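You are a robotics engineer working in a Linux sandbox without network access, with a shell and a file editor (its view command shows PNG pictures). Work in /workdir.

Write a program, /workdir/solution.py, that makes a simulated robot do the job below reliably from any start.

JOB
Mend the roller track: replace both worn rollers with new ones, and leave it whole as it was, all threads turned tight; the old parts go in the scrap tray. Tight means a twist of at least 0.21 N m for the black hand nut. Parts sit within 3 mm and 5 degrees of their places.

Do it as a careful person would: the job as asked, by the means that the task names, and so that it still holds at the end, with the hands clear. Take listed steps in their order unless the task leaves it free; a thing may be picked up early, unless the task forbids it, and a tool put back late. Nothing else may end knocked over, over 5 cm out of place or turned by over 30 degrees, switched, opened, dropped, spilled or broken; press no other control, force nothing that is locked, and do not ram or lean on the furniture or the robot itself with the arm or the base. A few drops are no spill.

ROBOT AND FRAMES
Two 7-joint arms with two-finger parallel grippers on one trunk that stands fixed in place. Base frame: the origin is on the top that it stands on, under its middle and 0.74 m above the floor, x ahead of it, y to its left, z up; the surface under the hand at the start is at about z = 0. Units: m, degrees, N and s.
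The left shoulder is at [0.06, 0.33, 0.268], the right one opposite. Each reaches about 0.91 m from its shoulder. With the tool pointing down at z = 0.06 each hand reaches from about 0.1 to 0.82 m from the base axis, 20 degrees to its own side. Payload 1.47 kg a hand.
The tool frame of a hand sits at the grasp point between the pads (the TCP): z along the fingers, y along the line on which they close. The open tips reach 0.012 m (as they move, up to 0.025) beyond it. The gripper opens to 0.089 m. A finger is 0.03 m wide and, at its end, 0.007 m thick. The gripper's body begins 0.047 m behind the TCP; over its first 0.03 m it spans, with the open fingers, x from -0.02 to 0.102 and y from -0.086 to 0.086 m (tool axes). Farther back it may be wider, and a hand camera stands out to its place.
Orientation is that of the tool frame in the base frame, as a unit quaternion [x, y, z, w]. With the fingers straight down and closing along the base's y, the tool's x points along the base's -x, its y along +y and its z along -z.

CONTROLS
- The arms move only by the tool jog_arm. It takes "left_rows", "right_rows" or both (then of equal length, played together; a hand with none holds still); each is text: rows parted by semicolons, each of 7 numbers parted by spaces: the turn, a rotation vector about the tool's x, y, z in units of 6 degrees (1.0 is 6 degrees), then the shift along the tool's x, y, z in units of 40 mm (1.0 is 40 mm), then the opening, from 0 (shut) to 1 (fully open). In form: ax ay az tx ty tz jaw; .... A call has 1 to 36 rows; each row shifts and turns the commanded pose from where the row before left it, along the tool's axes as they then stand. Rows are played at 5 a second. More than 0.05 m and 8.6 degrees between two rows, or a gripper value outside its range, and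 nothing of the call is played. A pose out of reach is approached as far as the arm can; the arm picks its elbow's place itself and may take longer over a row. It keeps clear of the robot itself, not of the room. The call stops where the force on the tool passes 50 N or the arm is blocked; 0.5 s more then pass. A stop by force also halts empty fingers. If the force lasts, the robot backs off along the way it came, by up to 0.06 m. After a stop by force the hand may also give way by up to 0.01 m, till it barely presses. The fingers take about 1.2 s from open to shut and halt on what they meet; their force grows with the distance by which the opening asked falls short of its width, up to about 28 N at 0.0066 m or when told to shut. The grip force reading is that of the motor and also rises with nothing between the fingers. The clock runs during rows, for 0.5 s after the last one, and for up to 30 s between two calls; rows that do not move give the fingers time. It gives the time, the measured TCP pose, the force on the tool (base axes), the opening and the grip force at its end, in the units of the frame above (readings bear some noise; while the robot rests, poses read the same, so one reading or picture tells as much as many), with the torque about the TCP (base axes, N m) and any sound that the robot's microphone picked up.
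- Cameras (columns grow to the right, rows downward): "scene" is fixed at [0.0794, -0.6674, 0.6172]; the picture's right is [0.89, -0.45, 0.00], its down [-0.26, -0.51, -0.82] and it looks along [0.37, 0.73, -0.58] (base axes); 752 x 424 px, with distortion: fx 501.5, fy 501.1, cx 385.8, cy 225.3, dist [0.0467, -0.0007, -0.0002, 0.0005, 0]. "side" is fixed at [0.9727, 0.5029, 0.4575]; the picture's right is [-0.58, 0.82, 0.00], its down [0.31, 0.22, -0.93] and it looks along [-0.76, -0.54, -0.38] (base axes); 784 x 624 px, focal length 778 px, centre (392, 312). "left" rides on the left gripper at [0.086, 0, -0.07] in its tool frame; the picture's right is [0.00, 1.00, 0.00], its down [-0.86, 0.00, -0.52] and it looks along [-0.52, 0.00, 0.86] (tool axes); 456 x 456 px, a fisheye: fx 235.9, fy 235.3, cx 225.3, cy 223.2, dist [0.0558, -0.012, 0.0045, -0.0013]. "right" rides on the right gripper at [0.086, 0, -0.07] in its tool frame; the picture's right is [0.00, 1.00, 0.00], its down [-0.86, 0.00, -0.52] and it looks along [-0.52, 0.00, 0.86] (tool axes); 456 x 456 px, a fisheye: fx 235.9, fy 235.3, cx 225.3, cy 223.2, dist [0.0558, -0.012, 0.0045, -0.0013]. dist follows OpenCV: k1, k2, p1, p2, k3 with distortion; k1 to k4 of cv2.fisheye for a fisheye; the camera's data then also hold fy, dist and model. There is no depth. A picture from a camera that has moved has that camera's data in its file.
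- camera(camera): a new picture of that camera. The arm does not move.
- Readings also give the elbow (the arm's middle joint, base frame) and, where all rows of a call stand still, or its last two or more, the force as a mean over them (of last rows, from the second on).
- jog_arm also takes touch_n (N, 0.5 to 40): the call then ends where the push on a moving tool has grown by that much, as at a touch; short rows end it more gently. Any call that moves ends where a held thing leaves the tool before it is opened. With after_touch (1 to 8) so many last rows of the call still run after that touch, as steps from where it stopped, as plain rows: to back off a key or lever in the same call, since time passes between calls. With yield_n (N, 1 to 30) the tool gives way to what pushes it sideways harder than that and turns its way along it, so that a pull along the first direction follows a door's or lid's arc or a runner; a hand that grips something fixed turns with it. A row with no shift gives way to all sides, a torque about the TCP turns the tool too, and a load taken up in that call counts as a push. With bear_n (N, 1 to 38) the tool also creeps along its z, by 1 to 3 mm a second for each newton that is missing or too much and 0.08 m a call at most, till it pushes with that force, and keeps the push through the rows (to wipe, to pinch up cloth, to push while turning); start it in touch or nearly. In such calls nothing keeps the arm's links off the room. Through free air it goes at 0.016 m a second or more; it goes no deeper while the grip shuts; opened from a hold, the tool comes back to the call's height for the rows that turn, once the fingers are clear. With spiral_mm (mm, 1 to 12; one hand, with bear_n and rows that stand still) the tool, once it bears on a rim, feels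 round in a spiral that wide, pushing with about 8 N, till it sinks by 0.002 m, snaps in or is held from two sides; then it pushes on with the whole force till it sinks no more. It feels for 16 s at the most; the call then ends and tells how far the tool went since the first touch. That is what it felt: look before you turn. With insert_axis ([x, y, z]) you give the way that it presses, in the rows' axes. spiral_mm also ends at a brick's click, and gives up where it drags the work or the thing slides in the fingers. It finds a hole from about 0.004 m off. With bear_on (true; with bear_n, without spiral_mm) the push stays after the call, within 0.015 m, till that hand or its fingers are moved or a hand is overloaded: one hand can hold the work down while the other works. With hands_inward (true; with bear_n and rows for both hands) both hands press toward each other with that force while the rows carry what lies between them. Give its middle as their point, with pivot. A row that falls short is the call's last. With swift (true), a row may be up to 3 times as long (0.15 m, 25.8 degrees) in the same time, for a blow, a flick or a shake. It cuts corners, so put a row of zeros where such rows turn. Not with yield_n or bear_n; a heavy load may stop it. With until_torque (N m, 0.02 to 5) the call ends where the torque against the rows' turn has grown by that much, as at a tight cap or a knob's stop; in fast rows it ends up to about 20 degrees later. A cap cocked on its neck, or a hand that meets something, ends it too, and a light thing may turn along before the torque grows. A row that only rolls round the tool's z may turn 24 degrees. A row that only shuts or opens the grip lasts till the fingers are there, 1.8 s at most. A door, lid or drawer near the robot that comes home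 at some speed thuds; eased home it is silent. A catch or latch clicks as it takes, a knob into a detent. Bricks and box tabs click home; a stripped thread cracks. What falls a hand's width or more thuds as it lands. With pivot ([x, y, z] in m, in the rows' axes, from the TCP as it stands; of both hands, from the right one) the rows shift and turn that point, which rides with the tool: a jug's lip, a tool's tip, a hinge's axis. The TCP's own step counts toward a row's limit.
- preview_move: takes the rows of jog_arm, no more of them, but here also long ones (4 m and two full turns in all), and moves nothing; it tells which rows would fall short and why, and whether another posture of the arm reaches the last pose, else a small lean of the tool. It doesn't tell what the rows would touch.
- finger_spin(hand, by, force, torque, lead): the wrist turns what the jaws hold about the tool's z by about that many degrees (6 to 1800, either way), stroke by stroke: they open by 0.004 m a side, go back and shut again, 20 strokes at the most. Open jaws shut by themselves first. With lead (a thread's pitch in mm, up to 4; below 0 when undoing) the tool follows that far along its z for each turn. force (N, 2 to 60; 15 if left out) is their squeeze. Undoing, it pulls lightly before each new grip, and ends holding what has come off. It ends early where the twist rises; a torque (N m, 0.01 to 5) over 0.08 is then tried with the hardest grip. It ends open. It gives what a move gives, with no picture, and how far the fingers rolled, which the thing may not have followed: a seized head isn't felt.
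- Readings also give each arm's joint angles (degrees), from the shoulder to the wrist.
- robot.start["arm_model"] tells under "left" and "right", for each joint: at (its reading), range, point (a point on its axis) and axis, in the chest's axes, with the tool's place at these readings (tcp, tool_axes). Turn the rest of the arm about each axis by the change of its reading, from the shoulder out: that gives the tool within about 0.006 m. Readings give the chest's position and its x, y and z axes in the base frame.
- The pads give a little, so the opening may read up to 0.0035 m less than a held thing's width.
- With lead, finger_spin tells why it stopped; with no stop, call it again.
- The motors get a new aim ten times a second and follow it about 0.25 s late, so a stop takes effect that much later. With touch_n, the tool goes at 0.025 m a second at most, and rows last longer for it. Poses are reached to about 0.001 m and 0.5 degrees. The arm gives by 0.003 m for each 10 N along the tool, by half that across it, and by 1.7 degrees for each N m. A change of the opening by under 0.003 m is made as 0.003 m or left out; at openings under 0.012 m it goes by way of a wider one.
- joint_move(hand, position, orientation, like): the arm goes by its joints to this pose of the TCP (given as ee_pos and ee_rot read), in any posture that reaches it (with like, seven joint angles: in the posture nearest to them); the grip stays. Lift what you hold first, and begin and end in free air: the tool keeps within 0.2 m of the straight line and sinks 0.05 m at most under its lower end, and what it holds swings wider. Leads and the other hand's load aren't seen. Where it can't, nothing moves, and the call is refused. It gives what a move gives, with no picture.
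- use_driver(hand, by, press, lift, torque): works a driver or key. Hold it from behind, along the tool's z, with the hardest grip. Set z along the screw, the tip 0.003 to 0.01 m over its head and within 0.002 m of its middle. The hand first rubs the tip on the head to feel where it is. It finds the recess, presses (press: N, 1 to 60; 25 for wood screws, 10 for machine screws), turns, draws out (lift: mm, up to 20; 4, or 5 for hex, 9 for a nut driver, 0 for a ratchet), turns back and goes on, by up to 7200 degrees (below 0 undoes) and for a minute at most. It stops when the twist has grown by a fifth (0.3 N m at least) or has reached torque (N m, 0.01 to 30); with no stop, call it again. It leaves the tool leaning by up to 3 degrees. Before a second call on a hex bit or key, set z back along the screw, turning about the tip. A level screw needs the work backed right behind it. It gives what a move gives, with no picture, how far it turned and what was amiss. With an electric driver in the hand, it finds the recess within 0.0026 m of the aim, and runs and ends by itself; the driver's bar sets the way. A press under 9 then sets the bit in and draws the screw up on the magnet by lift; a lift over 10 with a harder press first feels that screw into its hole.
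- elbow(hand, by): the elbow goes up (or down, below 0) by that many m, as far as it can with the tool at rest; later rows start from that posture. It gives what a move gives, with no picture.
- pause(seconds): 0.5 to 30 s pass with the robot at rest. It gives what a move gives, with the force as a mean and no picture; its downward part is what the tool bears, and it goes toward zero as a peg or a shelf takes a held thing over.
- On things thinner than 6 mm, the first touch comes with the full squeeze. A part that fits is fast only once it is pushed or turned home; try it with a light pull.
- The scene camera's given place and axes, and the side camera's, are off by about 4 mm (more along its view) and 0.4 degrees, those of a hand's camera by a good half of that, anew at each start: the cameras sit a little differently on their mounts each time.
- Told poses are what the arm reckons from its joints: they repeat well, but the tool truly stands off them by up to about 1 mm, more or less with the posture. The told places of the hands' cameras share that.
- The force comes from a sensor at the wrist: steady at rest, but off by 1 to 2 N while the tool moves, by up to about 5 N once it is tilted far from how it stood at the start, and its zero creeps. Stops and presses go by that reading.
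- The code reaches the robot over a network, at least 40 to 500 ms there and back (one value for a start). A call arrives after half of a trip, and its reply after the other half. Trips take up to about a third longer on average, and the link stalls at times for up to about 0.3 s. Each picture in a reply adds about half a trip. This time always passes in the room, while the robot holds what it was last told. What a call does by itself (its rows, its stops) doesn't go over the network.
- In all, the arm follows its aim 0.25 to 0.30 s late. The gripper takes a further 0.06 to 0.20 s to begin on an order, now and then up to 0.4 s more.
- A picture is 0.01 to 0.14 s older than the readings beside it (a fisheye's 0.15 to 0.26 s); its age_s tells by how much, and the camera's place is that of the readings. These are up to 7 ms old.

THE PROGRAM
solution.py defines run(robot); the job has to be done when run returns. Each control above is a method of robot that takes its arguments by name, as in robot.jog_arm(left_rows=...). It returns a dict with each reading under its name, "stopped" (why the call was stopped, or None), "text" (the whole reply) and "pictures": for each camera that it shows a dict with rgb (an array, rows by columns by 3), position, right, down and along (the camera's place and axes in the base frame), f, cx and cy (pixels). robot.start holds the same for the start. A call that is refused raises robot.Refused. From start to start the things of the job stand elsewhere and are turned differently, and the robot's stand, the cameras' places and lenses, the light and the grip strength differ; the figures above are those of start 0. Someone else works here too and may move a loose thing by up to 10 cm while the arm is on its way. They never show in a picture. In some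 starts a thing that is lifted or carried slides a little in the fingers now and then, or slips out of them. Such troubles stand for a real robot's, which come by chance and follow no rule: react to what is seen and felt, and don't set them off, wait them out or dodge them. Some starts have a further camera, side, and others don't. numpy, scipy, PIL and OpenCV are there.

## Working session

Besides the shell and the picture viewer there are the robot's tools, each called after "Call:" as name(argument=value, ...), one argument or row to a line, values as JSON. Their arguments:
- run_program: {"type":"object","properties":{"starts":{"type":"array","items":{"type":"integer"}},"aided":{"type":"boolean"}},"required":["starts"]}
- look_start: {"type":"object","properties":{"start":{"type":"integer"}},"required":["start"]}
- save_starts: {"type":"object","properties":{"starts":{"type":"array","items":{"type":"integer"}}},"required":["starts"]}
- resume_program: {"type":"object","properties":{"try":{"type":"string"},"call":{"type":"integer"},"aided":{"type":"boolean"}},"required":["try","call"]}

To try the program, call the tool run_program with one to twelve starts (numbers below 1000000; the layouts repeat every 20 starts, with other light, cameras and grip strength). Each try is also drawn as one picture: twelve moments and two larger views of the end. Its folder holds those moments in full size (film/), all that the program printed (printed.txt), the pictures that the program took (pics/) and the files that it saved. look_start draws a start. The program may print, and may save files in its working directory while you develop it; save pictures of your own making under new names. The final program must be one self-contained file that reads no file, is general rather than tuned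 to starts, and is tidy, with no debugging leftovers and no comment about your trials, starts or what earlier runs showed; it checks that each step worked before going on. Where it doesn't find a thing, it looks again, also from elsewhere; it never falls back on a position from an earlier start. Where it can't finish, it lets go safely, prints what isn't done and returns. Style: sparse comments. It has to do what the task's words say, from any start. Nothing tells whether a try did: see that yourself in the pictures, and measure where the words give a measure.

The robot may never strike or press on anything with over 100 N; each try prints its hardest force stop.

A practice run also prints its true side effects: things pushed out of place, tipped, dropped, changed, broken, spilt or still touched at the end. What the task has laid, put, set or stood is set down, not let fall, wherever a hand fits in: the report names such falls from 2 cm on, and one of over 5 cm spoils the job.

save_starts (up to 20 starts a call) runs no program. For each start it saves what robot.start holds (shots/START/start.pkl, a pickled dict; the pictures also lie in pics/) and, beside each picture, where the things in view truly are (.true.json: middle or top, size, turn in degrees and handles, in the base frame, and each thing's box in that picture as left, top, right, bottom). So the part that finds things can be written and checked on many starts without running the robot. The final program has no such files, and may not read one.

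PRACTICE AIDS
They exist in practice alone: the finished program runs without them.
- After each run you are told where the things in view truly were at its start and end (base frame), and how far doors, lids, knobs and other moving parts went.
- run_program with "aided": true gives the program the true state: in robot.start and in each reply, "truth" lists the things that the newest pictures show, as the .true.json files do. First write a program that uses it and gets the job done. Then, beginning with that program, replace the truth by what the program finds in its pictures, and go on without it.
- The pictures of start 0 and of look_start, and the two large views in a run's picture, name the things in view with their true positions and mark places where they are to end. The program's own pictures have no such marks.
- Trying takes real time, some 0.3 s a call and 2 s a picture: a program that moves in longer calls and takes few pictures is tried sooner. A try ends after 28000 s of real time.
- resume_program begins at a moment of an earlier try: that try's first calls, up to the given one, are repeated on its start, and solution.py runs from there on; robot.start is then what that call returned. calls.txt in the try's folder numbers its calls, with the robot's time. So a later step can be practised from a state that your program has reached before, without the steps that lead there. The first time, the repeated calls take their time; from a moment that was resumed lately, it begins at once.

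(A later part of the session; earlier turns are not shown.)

View /workdir/runs/031_start113/film.png

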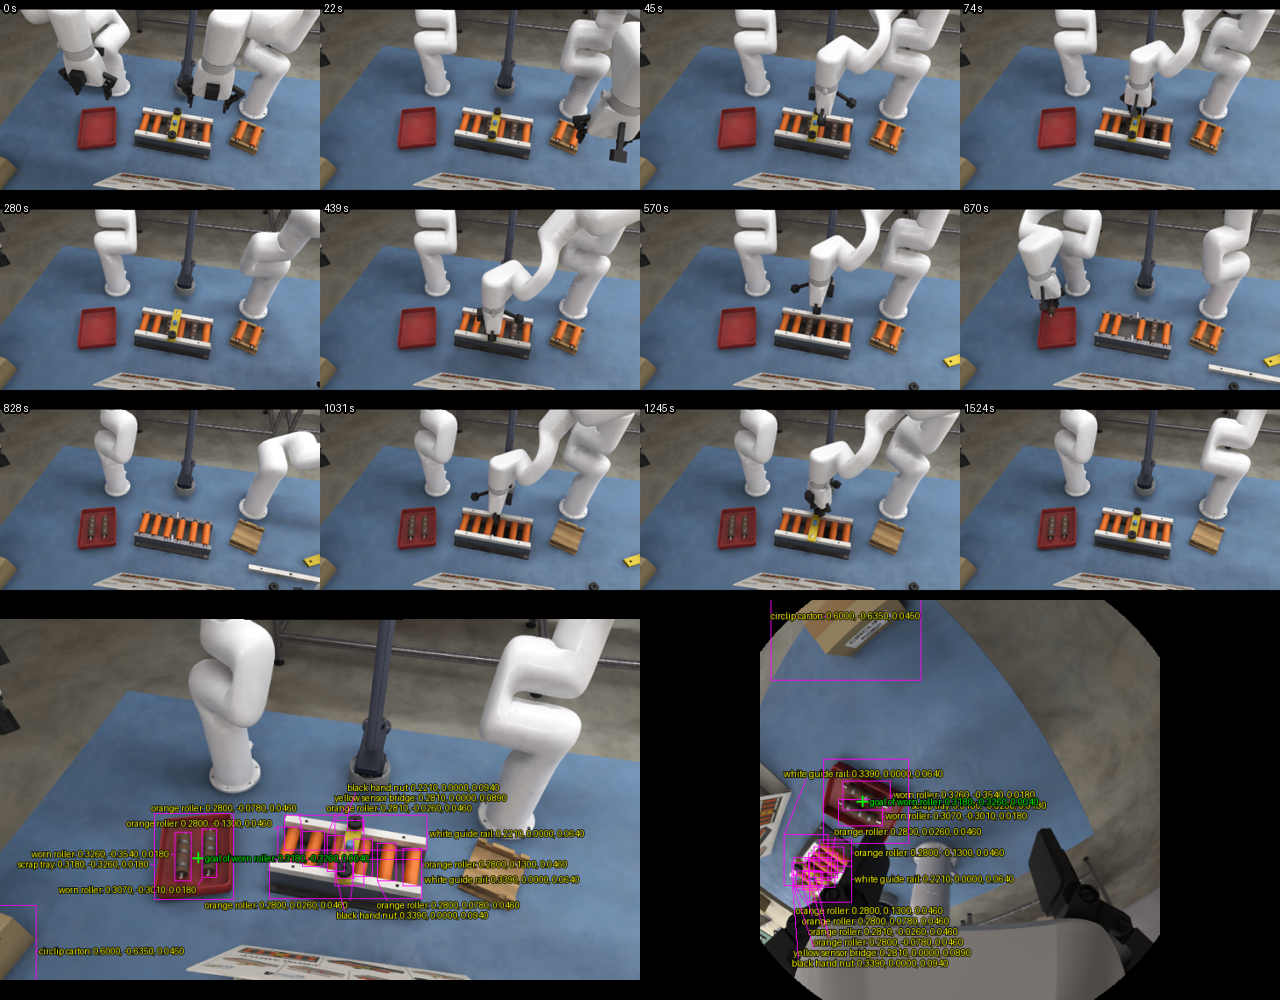

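Call:
run_program(
  starts=[120,121,122,123,124,125,126,127,128,129],
)

```text
start 120: the program ran to its end; ended at 1323 s after 358 calls; force stops 0; side effects: none; picture: runs/032_start120/film.png
truly, at the start (base frame, m): orange roller middle [0.33, 0.18, 0.046], turned -90.0 degrees; orange roller middle [0.437, 0.354, 0.025], turned -120.0 degrees; orange roller middle [0.33, 0.076, 0.046], turned -90.0 degrees; orange roller middle [0.407, 0.302, 0.025], turned -120.0 degrees; orange roller middle [0.33, -0.028, 0.046], turned -90.0 degrees; orange roller middle [0.33, -0.08, 0.046], turned -90.0 degrees; white guide rail middle [0.271, 0.05, 0.064], turned -90.0 degrees; white guide rail middle [0.389, 0.05, 0.064], turned -90.0 degrees; yellow sensor bridge middle [0.33, 0.05, 0.089], turned -90.0 degrees; black hand nut middle [0.271, 0.05, 0.094], turned -90.0 degrees; black hand nut middle [0.389, 0.05, 0.094], turned -90.0 degrees; worn roller middle [0.33, 0.128, 0.046], turned -90.0 degrees; worn roller middle [0.33, 0.024, 0.046], turned -90.0 degrees; scrap top [0.247, -0.226, 0.004], turned -85.0 degrees; roller cradle middle [0.422, 0.328, 0.014], turned -120.0 degrees; leaflet middle [0.614, -0.054, 0.133], turned -88.0 degrees
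truly, at the end (base frame, m): orange roller middle [0.33, 0.18, 0.046], turned -90.0 degrees; orange roller middle [0.33, 0.024, 0.046], turned -90.0 degrees; orange roller middle [0.33, 0.076, 0.046], turned -90.0 degrees; orange roller middle [0.331, 0.128, 0.046], turned -90.0 degrees; orange roller middle [0.33, -0.028, 0.046], turned -90.0 degrees; orange roller middle [0.33, -0.08, 0.046], turned -90.0 degrees; white guide rail middle [0.271, 0.05, 0.064], turned -90.0 degrees; white guide rail middle [0.389, 0.049, 0.064], turned -90.0 degrees; yellow sensor bridge middle [0.331, 0.05, 0.089], turned -90.0 degrees; black hand nut middle [0.271, 0.05, 0.094], turned -111.0 degrees; black hand nut middle [0.389, 0.05, 0.094], turned -114.0 degrees; worn roller middle [0.244, -0.197, 0.018], turned -85.0 degrees; worn roller middle [0.25, -0.254, 0.018], turned -85.0 degrees; scrap top [0.247, -0.226, 0.004], turned -85.0 degrees
The track is mended.

start 121: the program ran to its end; ended at 1439 s after 368 calls; force stops 0; side effects: none; picture: runs/032_start121/film.png
truly, at the start (base frame, m): orange roller middle [0.43, 0.13, 0.046], turned -90.0 degrees; orange roller middle [0.506, 0.257, 0.025], turned -100.0 degrees; orange roller middle [0.43, 0.026, 0.046], turned -90.0 degrees; orange roller middle [0.495, 0.198, 0.025], turned -100.0 degrees; orange roller middle [0.43, -0.078, 0.046], turned -90.0 degrees; orange roller middle [0.43, -0.13, 0.046], turned -90.0 degrees; white guide rail middle [0.371, 0.0, 0.064], turned -90.0 degrees; white guide rail middle [0.489, 0.0, 0.064], turned -90.0 degrees; yellow sensor bridge middle [0.43, 0.0, 0.089], turned -90.0 degrees; black hand nut middle [0.371, 0.0, 0.094], turned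 -90.0 degrees; black hand nut middle [0.489, 0.0, 0.094], turned -90.0 degrees; worn roller middle [0.43, 0.078, 0.046], turned -90.0 degrees; worn roller middle [0.43, -0.026, 0.046], turned -90.0 degrees; scrap top [0.38, -0.324, 0.004], turned -120.0 degrees; roller cradle middle [0.501, 0.228, 0.014], turned -100.0 degrees; scrap tray middle [0.38, -0.324, 0.018], turned -120.0 degrees
truly, at the end (base frame, m): orange roller middle [0.43, 0.13, 0.046], turned -90.0 degrees; orange roller middle [0.43, -0.026, 0.046], turned -90.0 degrees; orange roller middle [0.43, 0.026, 0.046], turned -90.0 degrees; orange roller middle [0.43, 0.078, 0.046], turned -90.0 degrees; orange roller middle [0.43, -0.078, 0.046], turned -90.0 degrees; orange roller middle [0.43, -0.13, 0.046], turned -90.0 degrees; white guide rail middle [0.372, 0.0, 0.064], turned -90.0 degrees; white guide rail middle [0.489, 0.0, 0.064], turned -90.0 degrees; yellow sensor bridge middle [0.43, -0.001, 0.089], turned -90.0 degrees; black hand nut middle [0.371, 0.0, 0.094], turned -126.0 degrees; black hand nut middle [0.489, 0.0, 0.094], turned -72.0 degrees; worn roller middle [0.367, -0.35, 0.018], turned -120.0 degrees; worn roller middle [0.393, -0.3, 0.018], turned -119.0 degrees; scrap top [0.38, -0.324, 0.004], turned -120.0 degrees
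While trying to tighten the far nut: the far nut has slipped out of the fingers
The track is mended.

start 122: the program ran to its end; ended at 1278 s after 355 calls; force stops 0; side effects: none; picture: runs/032_start122/film.png
truly, at the start (base frame, m): orange roller middle [0.43, 0.33, 0.046], turned -90.0 degrees; orange roller middle [0.344, 0.502, 0.025], turned -76.0 degrees; orange roller middle [0.43, 0.226, 0.046], turned -90.0 degrees; orange roller middle [0.359, 0.444, 0.025], turned -76.0 degrees; orange roller middle [0.43, 0.122, 0.046], turned -90.0 degrees; orange roller middle [0.43, 0.07, 0.046], turned -90.0 degrees; white guide rail middle [0.371, 0.2, 0.064], turned -90.0 degrees; white guide rail middle [0.489, 0.2, 0.064], turned -90.0 degrees; yellow sensor bridge middle [0.43, 0.2, 0.089], turned -90.0 degrees; black hand nut middle [0.371, 0.2, 0.094], turned -90.0 degrees; black hand nut middle [0.489, 0.2, 0.094], turned -90.0 degrees; worn roller middle [0.43, 0.278, 0.046], turned -90.0 degrees; worn roller middle [0.43, 0.174, 0.046], turned -90.0 degrees; scrap top [0.402, -0.097, 0.004], turned -56.0 degrees; scrap tray middle [0.402, -0.097, 0.018], turned -56.0 degrees; leaflet middle [0.688, 0.258, 0.133], turned -80.0 degrees
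truly, at the end (base frame, m): orange roller middle [0.43, 0.33, 0.046], turned -90.0 degrees; orange roller middle [0.43, 0.278, 0.046], turned -90.0 degrees; orange roller middle [0.43, 0.226, 0.046], turned -90.0 degrees; orange roller middle [0.43, 0.174, 0.046], turned -90.0 degrees; orange roller middle [0.43, 0.122, 0.046], turned -90.0 degrees; orange roller middle [0.43, 0.07, 0.046], turned -90.0 degrees; white guide rail middle [0.371, 0.2, 0.064], turned -90.0 degrees; white guide rail middle [0.49, 0.199, 0.064], turned -90.0 degrees; yellow sensor bridge middle [0.43, 0.2, 0.089], turned -90.0 degrees; black hand nut middle [0.371, 0.2, 0.094], turned -124.0 degrees; black hand nut middle [0.489, 0.2, 0.094], turned -115.0 degrees; worn roller middle [0.417, -0.119, 0.018], turned -57.0 degrees; worn roller middle [0.387, -0.073, 0.018], turned -56.0 degrees; scrap top [0.402, -0.097, 0.004], turned -56.0 degrees; roller cradle middle [0.351, 0.473, 0.014], turned -76.0 degrees
The track is mended.

start 123: the program ran to its end; ended at 1316 s after 373 calls; force stops 0; side effects: none; picture: runs/032_start123/film.png
truly, at the start (base frame, m): orange roller middle [0.38, 0.18, 0.046], turned -90.0 degrees; orange roller middle [0.419, 0.342, 0.025], turned -94.0 degrees; orange roller middle [0.38, 0.076, 0.046], turned -90.0 degrees; orange roller middle [0.414, 0.282, 0.025], turned -94.0 degrees; orange roller middle [0.38, -0.028, 0.046], turned -90.0 degrees; orange roller middle [0.38, -0.08, 0.046], turned -90.0 degrees; white guide rail middle [0.321, 0.05, 0.064], turned -90.0 degrees; white guide rail middle [0.439, 0.05, 0.064], turned -90.0 degrees; yellow sensor bridge middle [0.38, 0.05, 0.089], turned -90.0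 degrees; black hand nut middle [0.321, 0.05, 0.094], turned -90.0 degrees; black hand nut middle [0.439, 0.05, 0.094], turned -90.0 degrees; worn roller middle [0.38, 0.128, 0.046], turned -90.0 degrees; worn roller middle [0.38, 0.024, 0.046], turned -90.0 degrees; scrap top [0.334, -0.221, 0.004], turned -112.0 degrees; scrap tray middle [0.334, -0.221, 0.018], turned -112.0 degrees; roller cradle middle [0.416, 0.312, 0.014], turned -94.0 degrees
truly, at the end (base frame, m): orange roller middle [0.38, 0.18, 0.046], turned -90.0 degrees; orange roller middle [0.38, 0.128, 0.046], turned -90.0 degrees; orange roller middle [0.38, 0.076, 0.046], turned -90.0 degrees; orange roller middle [0.381, 0.024, 0.046], turned -90.0 degrees; orange roller middle [0.38, -0.028, 0.046], turned -90.0 degrees; orange roller middle [0.38, -0.08, 0.046], turned -90.0 degrees; white guide rail middle [0.32, 0.051, 0.064], turned -90.0 degrees; white guide rail middle [0.439, 0.05, 0.064], turned -90.0 degrees; yellow sensor bridge middle [0.38, 0.051, 0.089], turned -90.0 degrees; black hand nut middle [0.321, 0.05, 0.094], turned 136.0 degrees; black hand nut middle [0.439, 0.05, 0.094], turned -112.0 degrees; worn roller middle [0.323, -0.247, 0.018], turned -112.0 degrees; worn roller middle [0.345, -0.196, 0.018], turned -112.0 degrees; scrap top [0.334, -0.221, 0.004], turned -112.0 degrees
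The track is mended.

start 124: the program ran to its end; ended at 1361 s after 353 calls; force stops 0; side effects: none; picture: runs/032_start124/film.png
truly, at the start (base frame, m): orange roller middle [0.43, 0.18, 0.046], turned -90.0 degrees; orange roller middle [0.331, 0.323, 0.025], turned -104.0 degrees; orange roller middle [0.43, 0.076, 0.046], turned -90.0 degrees; orange roller middle [0.316, 0.265, 0.025], turned -104.0 degrees; orange roller middle [0.43, -0.028, 0.046], turned -90.0 degrees; orange roller middle [0.43, -0.08, 0.046], turned -90.0 degrees; white guide rail middle [0.371, 0.05, 0.064], turned -90.0 degrees; white guide rail middle [0.489, 0.05, 0.064], turned -90.0 degrees; yellow sensor bridge middle [0.43, 0.05, 0.089], turned -90.0 degrees; black hand nut middle [0.371, 0.05, 0.094], turned -90.0 degrees; black hand nut middle [0.489, 0.05, 0.094], turned -90.0 degrees; worn roller middle [0.43, 0.128, 0.046], turned -90.0 degrees; worn roller middle [0.43, 0.024, 0.046], turned -90.0 degrees; scrap top [0.345, -0.236, 0.004], turned -114.0 degrees; scrap tray middle [0.345, -0.236, 0.018], turned -114.0 degrees; roller cradle middle [0.324, 0.294, 0.014], turned -104.0 degrees
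truly, at the end (base frame, m): orange roller middle [0.43, 0.18, 0.046], turned -90.0 degrees; orange roller middle [0.43, 0.128, 0.046], turned -90.0 degrees; orange roller middle [0.43, 0.076, 0.046], turned -90.0 degrees; orange roller middle [0.43, 0.024, 0.046], turned -90.0 degrees; orange roller middle [0.43, -0.028, 0.046], turned -90.0 degrees; orange roller middle [0.43, -0.08, 0.046], turned -90.0 degrees; white guide rail middle [0.371, 0.05, 0.064], turned -90.0 degrees; white guide rail middle [0.489, 0.049, 0.064], turned -90.0 degrees; yellow sensor bridge middle [0.431, 0.05, 0.089], turned -90.0 degrees; black hand nut middle [0.371, 0.05, 0.094], turned -136.0 degrees; black hand nut middle [0.489, 0.05, 0.094], turned -121.0 degrees; worn roller middle [0.334, -0.262, 0.018], turned -114.0 degrees; worn roller middle [0.357, -0.211, 0.018], turned -114.0 degrees; scrap top [0.345, -0.236, 0.004], turned -114.0 degrees
The track is mended.

start 125: the program ran to its end; ended at 1277 s after 353 calls; force stops 0; side effects: none; picture: runs/032_start125/film.png
truly, at the start (base frame, m): orange roller middle [0.38, 0.28, 0.046], turned -90.0 degrees; orange roller middle [0.386, 0.488, 0.025], turned -109.0 degrees; orange roller middle [0.38, 0.176, 0.046], turned -90.0 degrees; orange roller middle [0.366, 0.431, 0.025], turned -109.0 degrees; orange roller middle [0.38, 0.072, 0.046], turned -90.0 degrees; orange roller middle [0.38, 0.02, 0.046], turned -90.0 degrees; white guide rail middle [0.321, 0.15, 0.064], turned -90.0 degrees; white guide rail middle [0.439, 0.15, 0.064], turned -90.0 degrees; yellow sensor bridge middle [0.38, 0.15, 0.089], turned -90.0 degrees; black hand nut middle [0.321, 0.15, 0.094],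 turned -90.0 degrees; black hand nut middle [0.439, 0.15, 0.094], turned -90.0 degrees; worn roller middle [0.38, 0.228, 0.046], turned -90.0 degrees; worn roller middle [0.38, 0.124, 0.046], turned -90.0 degrees; scrap top [0.326, -0.155, 0.004], turned -80.0 degrees; scrap tray middle [0.326, -0.155, 0.018], turned -80.0 degrees; roller cradle middle [0.376, 0.46, 0.014], turned -109.0 degrees
truly, at the end (base frame, m): orange roller middle [0.38, 0.28, 0.046], turned -90.0 degrees; orange roller middle [0.379, 0.228, 0.046], turned -90.0 degrees; orange roller middle [0.38, 0.176, 0.046], turned -90.0 degrees; orange roller middle [0.38, 0.124, 0.046], turned -90.0 degrees; orange roller middle [0.38, 0.072, 0.046], turned -90.0 degrees; orange roller middle [0.38, 0.02, 0.046], turned -90.0 degrees; white guide rail middle [0.321, 0.15, 0.064], turned -90.0 degrees; white guide rail middle [0.439, 0.149, 0.064], turned -90.0 degrees; yellow sensor bridge middle [0.38, 0.15, 0.089], turned -90.0 degrees; black hand nut middle [0.321, 0.15, 0.094], turned -126.0 degrees; black hand nut middle [0.439, 0.15, 0.094], turned -123.0 degrees; worn roller middle [0.322, -0.126, 0.018], turned -80.0 degrees; worn roller middle [0.331, -0.181, 0.018], turned -80.0 degrees; scrap top [0.326, -0.155, 0.004], turned -80.0 degrees; roller cradle middle [0.376, 0.46, 0.014], turned -109.0 degrees
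The track is mended.

start 126: the program ran to its end; ended at 1443 s after 375 calls; force stops 0; side effects: none; picture: runs/032_start126/film.png
truly, at the start (base frame, m): orange roller middle [0.33, 0.18, 0.046], turned -90.0 degrees; orange roller middle [0.242, 0.36, 0.025], turned -76.0 degrees; orange roller middle [0.33, 0.076, 0.046], turned -90.0 degrees; orange roller middle [0.257, 0.302, 0.025], turned -76.0 degrees; orange roller middle [0.33, -0.028, 0.046], turned -90.0 degrees; orange roller middle [0.33, -0.08, 0.046], turned -90.0 degrees; white guide rail middle [0.271, 0.05, 0.064], turned -90.0 degrees; white guide rail middle [0.389, 0.05, 0.064], turned -90.0 degrees; yellow sensor bridge middle [0.33, 0.05, 0.089], turned -90.0 degrees; black hand nut middle [0.271, 0.05, 0.094], turned -90.0 degrees; black hand nut middle [0.389, 0.05, 0.094], turned -90.0 degrees; worn roller middle [0.33, 0.128, 0.046], turned -90.0 degrees; worn roller middle [0.33, 0.024, 0.046], turned -90.0 degrees; scrap top [0.267, -0.23, 0.004], turned -96.0 degrees; leaflet middle [0.582, 0.021, 0.133], turned -92.0 degrees; scrap tray middle [0.267, -0.23, 0.018], turned -96.0 degrees
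truly, at the end (base frame, m): orange roller middle [0.33, 0.18, 0.046], turned -90.0 degrees; orange roller middle [0.331, 0.024, 0.046], turned -90.0 degrees; orange roller middle [0.33, 0.076, 0.046], turned -90.0 degrees; orange roller middle [0.33, 0.128, 0.046], turned -90.0 degrees; orange roller middle [0.33, -0.028, 0.046], turned -90.0 degrees; orange roller middle [0.33, -0.08, 0.046], turned -90.0 degrees; white guide rail middle [0.272, 0.051, 0.064], turned -90.0 degrees; white guide rail middle [0.389, 0.049, 0.064], turned -90.0 degrees; yellow sensor bridge middle [0.33, 0.05, 0.089], turned -90.0 degrees; black hand nut middle [0.271, 0.05, 0.094], turned -127.0 degrees; black hand nut middle [0.389, 0.05, 0.094], turned -126.0 degrees; worn roller middle [0.271, -0.202, 0.018], turned -96.0 degrees; worn roller middle [0.264, -0.258, 0.018], turned -96.0 degrees; scrap top [0.267, -0.23, 0.004], turned -96.0 degrees; roller cradle middle [0.25, 0.331, 0.014], turned -76.0 degrees
While trying to take off the near rail: the near rail has slipped out of the fingers
The track is mended.

start 127: the program ran to its end; ended at 1814 s after 520 calls; force stops 0; side effects: none; picture: runs/032_start127/film.png
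truly, at the start (base frame, m): orange roller middle [0.38, 0.28, 0.046], turned -90.0 degrees; orange roller middle [0.432, 0.475, 0.025], turned -95.0 degrees; orange roller middle [0.38, 0.176, 0.046], turned -90.0 degrees; orange roller middle [0.427, 0.415, 0.025], turned -95.0 degrees; orange roller middle [0.38, 0.072, 0.046], turned -90.0 degrees; orange roller middle [0.38, 0.02, 0.046], turned -90.0 degrees; white guide rail middle [0.321, 0.15, 0.064], turned -90.0 degrees; white guide rail middle [0.439, 0.15, 0.064], turned -90.0 degrees; yellow sensor bridge middle [0.38, 0.15, 0.089], turned -90.0 degrees; black hand nut middle [0.321, 0.15, 0.094], turned -90.0 degrees; black hand nut middle [0.439, 0.15, 0.094], turned -90.0 degrees; worn roller middle [0.38, 0.228, 0.046], turned -90.0 degrees; worn roller middle [0.38, 0.124, 0.046], turned -90.0 degrees; scrap top [0.46, -0.131, 0.004], turned -80.0 degrees; scrap tray middle [0.46, -0.131, 0.018], turned -80.0 degrees; roller cradle middle [0.429, 0.445, 0.014], turned -95.0 degrees
truly, at the end (base frame, m): orange roller middle [0.38, 0.28, 0.046], turned -90.0 degrees; orange roller middle [0.38, 0.124, 0.046], turned -90.0 degrees; orange roller middle [0.38, 0.176, 0.046], turned -90.0 degrees; orange roller middle [0.38, 0.228, 0.046], turned -90.0 degrees; orange roller middle [0.38, 0.072, 0.046], turned -90.0 degrees; orange roller middle [0.38, 0.02, 0.046], turned -90.0 degrees; white guide rail middle [0.321, 0.15, 0.064], turned -90.0 degrees; white guide rail middle [0.44, 0.15, 0.064], turned -90.0 degrees; yellow sensor bridge middle [0.381, 0.15, 0.089], turned -90.0 degrees; black hand nut middle [0.321, 0.15, 0.094], turned -124.0 degrees; black hand nut middle [0.533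, 0.366, 0.015], turned -40.0 degrees; worn roller middle [0.454, -0.104, 0.018], turned -80.0 degrees; worn roller middle [0.465, -0.159, 0.018], turned -79.0 degrees; scrap top [0.46, -0.131, 0.004], turned -80.0 degrees
While trying to take off the near rail: the near rail has slipped out of the fingers
While trying to tighten the far nut: the far nut has slipped out of the fingers
While trying to tighten the far nut: the far nut is not found
While trying to tighten the far nut: the far nut is not found
While trying to tighten the far nut: the far nut is not found
While trying to tighten the far nut: the far nut is not found
While trying to tighten the far nut: the far nut is not found
Not done: tighten the far nut; check the finished track

start 128: the program ran to its end; ended at 1292 s after 356 calls; force stops 0; side effects: none; picture: runs/032_start128/film.png
truly, at the start (base frame, m): orange roller middle [0.43, 0.18, 0.046], turned -90.0 degrees; orange roller middle [0.515, 0.352, 0.025], turned -116.0 degrees; orange roller middle [0.43, 0.076, 0.046], turned -90.0 degrees; orange roller middle [0.489, 0.298, 0.025], turned -116.0 degrees; orange roller middle [0.43, -0.028, 0.046], turned -90.0 degrees; orange roller middle [0.43, -0.08, 0.046], turned -90.0 degrees; white guide rail middle [0.371, 0.05, 0.064], turned -90.0 degrees; white guide rail middle [0.489, 0.05, 0.064], turned -90.0 degrees; yellow sensor bridge middle [0.43, 0.05, 0.089], turned -90.0 degrees; black hand nut middle [0.371, 0.05, 0.094], turned -90.0 degrees; black hand nut middle [0.489, 0.05, 0.094], turned -90.0 degrees; worn roller middle [0.43, 0.128, 0.046], turned -90.0 degrees; worn roller middle [0.43, 0.024, 0.046], turned -90.0 degrees; scrap top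 [0.424, -0.263, 0.004], turned -71.0 degrees; scrap tray middle [0.424, -0.263, 0.018], turned -71.0 degrees; roller cradle middle [0.502, 0.325, 0.014], turned -116.0 degrees
truly, at the end (base frame, m): orange roller middle [0.43, 0.18, 0.046], turned -90.0 degrees; orange roller middle [0.431, 0.024, 0.046], turned -90.0 degrees; orange roller middle [0.43, 0.076, 0.046], turned -90.0 degrees; orange roller middle [0.43, 0.128, 0.046], turned -90.0 degrees; orange roller middle [0.43, -0.028, 0.046], turned -90.0 degrees; orange roller middle [0.43, -0.08, 0.046], turned -90.0 degrees; white guide rail middle [0.371, 0.051, 0.064], turned -90.0 degrees; white guide rail middle [0.489, 0.05, 0.064], turned -90.0 degrees; yellow sensor bridge middle [0.431, 0.05, 0.089], turned -90.0 degrees; black hand nut middle [0.371, 0.05, 0.094], turned -150.0 degrees; black hand nut middle [0.489, 0.05, 0.094], turned -110.0 degrees; worn roller middle [0.434, -0.291, 0.018], turned -71.0 degrees; worn roller middle [0.416, -0.238, 0.018], turned -71.0 degrees; scrap top [0.424, -0.263, 0.004], turned -71.0 degrees
The track is mended.

start 129: the program ran to its end; ended at 1581 s after 450 calls; force stops 0; side effects: none; picture: runs/032_start129/film.png
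truly, at the start (base frame, m): orange roller middle [0.33, 0.23, 0.046], turned -90.0 degrees; orange roller middle [0.227, 0.432, 0.025], turned -93.0 degrees; orange roller middle [0.33, 0.126, 0.046], turned -90.0 degrees; orange roller middle [0.224, 0.372, 0.025], turned -93.0 degrees; orange roller middle [0.33, 0.022, 0.046], turned -90.0 degrees; orange roller middle [0.33, -0.03, 0.046], turned -90.0 degrees; white guide rail middle [0.271, 0.1, 0.064], turned -90.0 degrees; white guide rail middle [0.389, 0.1, 0.064], turned -90.0 degrees; yellow sensor bridge middle [0.33, 0.1, 0.089], turned -90.0 degrees; black hand nut middle [0.271, 0.1, 0.094], turned -90.0 degrees; black hand nut middle [0.389, 0.1, 0.094], turned -90.0 degrees; worn roller middle [0.33, 0.178, 0.046], turned -90.0 degrees; worn roller middle [0.33, 0.074, 0.046], turned -90.0 degrees; scrap top [0.266, -0.203, 0.004], turned -54.0 degrees; leaflet middle [0.614, 0.069, 0.133], turned -88.0 degrees; scrap tray middle [0.266, -0.203, 0.018], turned -54.0 degrees
truly, at the end (base frame, m): orange roller middle [0.33, 0.23, 0.046], turned -90.0 degrees; orange roller middle [0.331, 0.074, 0.046], turned -90.0 degrees; orange roller middle [0.33, 0.126, 0.046], turned -90.0 degrees; orange roller middle [0.33, 0.178, 0.046], turned -90.0 degrees; orange roller middle [0.33, 0.022, 0.046], turned -90.0 degrees; orange roller middle [0.33, -0.03, 0.046], turned -90.0 degrees; white guide rail middle [0.271, 0.099, 0.064], turned -90.0 degrees; white guide rail middle [0.389, 0.1, 0.064], turned -90.0 degrees; yellow sensor bridge middle [0.33, 0.1, 0.089], turned -90.0 degrees; black hand nut middle [0.271, 0.1, 0.094], turned -54.0 degrees; black hand nut middle [0.389, 0.1, 0.094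], turned -115.0 degrees; worn roller middle [0.282, -0.224, 0.018], turned -54.0 degrees; worn roller middle [0.249, -0.18, 0.018], turned -53.0 degrees; scrap top [0.266, -0.203, 0.004], turned -54.0 degrees; roller cradle middle [0.226, 0.402, 0.014], turned -93.0 degrees
While trying to take off the near nut: the near nut has slipped out of the fingers
While trying to fit the bridge: the bridge has slipped out of the fingers
The track is mended.
```

```bash
cd /workdir; ls; ls runs | tail -25; wc -l solution.py src/*.py; cat runs/032_start127/printed.txt | tail -30; ls runs/032_start127 runs/032_start127/pics | head -150
```

```text
build.py
cal0.py
col0.py
drops.py
flt.sh
hook_102.py
hook_carry.py
hook_drop.py
hook_mix.py
hook_roll.py
hook_wall.py
lg.sh
lib0.py
mont.py
my
off.py
old
pics
runs
sh.sh
shots
solution.py
src
start0
sub.py
t1.py
t2.py
t3.py
t4.py
t5.py
t6.py
t7.py
t_nut.py
t_nut2.py
t_nut3.py
t_nut4.py
t_s2.py
t_s3.py
t_s4.py
t_slide.py
t_tray.py
truth.py
tv.py
v.png
vis0.py
030_start67
030_start69
030_start70
030_start71
030_start73
031_start110
031_start111
031_start112
031_start113
031_start114
031_start115
031_start116
031_start117
031_start118
031_start119
032_start120
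032_start121
032_start122
032_start123
032_start124
032_start125
032_start126
032_start127
032_start128
032_start129
  1175 solution.py
   107 src/a_geom.py
   312 src/b_vision.py
   228 src/c_hand.py
   548 src/d_job.py
   102 src/z_dev.py
  2472 total
While trying to take off the near rail: the near rail has slipped out of the fingers
While trying to tighten the far nut: the far nut has slipped out of the fingers
While trying to tighten the far nut: the far nut is not found
While trying to tighten the far nut: the far nut is not found
While trying to tighten the far nut: the far nut is not found
While trying to tighten the far nut: the far nut is not found
While trying to tighten the far nut: the far nut is not found
Not done: tighten the far nut; check the finished track
runs/032_start127:
calls.txt
film
film.png
pics
printed.txt
solution.py

runs/032_start127/pics:
000_left.json
000_left.png
000_right.json
000_right.png
000_scene.json
000_scene.png
000_side.json
000_side.png
006_right.json
006_right.png
013_left.json
013_left.png
018_left.json
018_left.png
023_left.json
023_left.png
028_left.json
028_left.png
032_left.json
032_left.png
036_left.json
036_left.png
040_left.json
040_left.png
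045_left.json
045_left.png
060_left.json
060_left.png
070_left.json
070_left.png
084_left.json
084_left.png
095_left.json
095_left.png
099_left.json
099_left.png
105_left.json
105_left.png
116_left.json
116_left.png
120_left.json
120_left.png
131_left.json
131_left.png
135_left.json
135_left.png
139_left.json
139_left.png
143_left.json
143_left.png
154_left.json
154_left.png
158_left.json
158_left.png
165_left.json
165_left.png
174_left.json
174_left.png
185_left.json
185_left.png
191_left.json
191_left.png
197_left.json
197_left.png
208_left.json
208_left.png
214_left.json
214_left.png
220_left.json
220_left.png
225_left.json
225_left.png
235_left.json
235_left.png
241_left.json
241_left.png
247_left.json
247_left.png
257_left.json
257_left.png
266_left.json
266_left.png
272_left.json
272_left.png
276_left.json
276_left.png
283_left.json
283_left.png
291_left.json
291_left.png
297_left.json
297_left.png
301_left.json
301_left.png
308_left.json
308_left.png
315_left.json
315_left.png
321_left.json
321_left.png
325_left.json
325_left.png
331_left.json
331_left.png
338_left.json
338_left.png
344_left.json
344_left.png
352_left.json
352_left.png
371_left.json
371_left.png
376_left.json
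376_left.png
387_left.json
387_left.png
391_left.json
391_left.png
397_left.json
397_left.png
401_left.json
401_left.png
405_left.json
405_left.png
408_left.json
408_left.png
413_left.json
413_left.png
417_left.json
417_left.png
420_left.json
420_left.png
426_left.json
426_left.png
430_left.json
430_left.png
435_left.json
435_left.png
439_left.json
439_left.png
442_left.json
```

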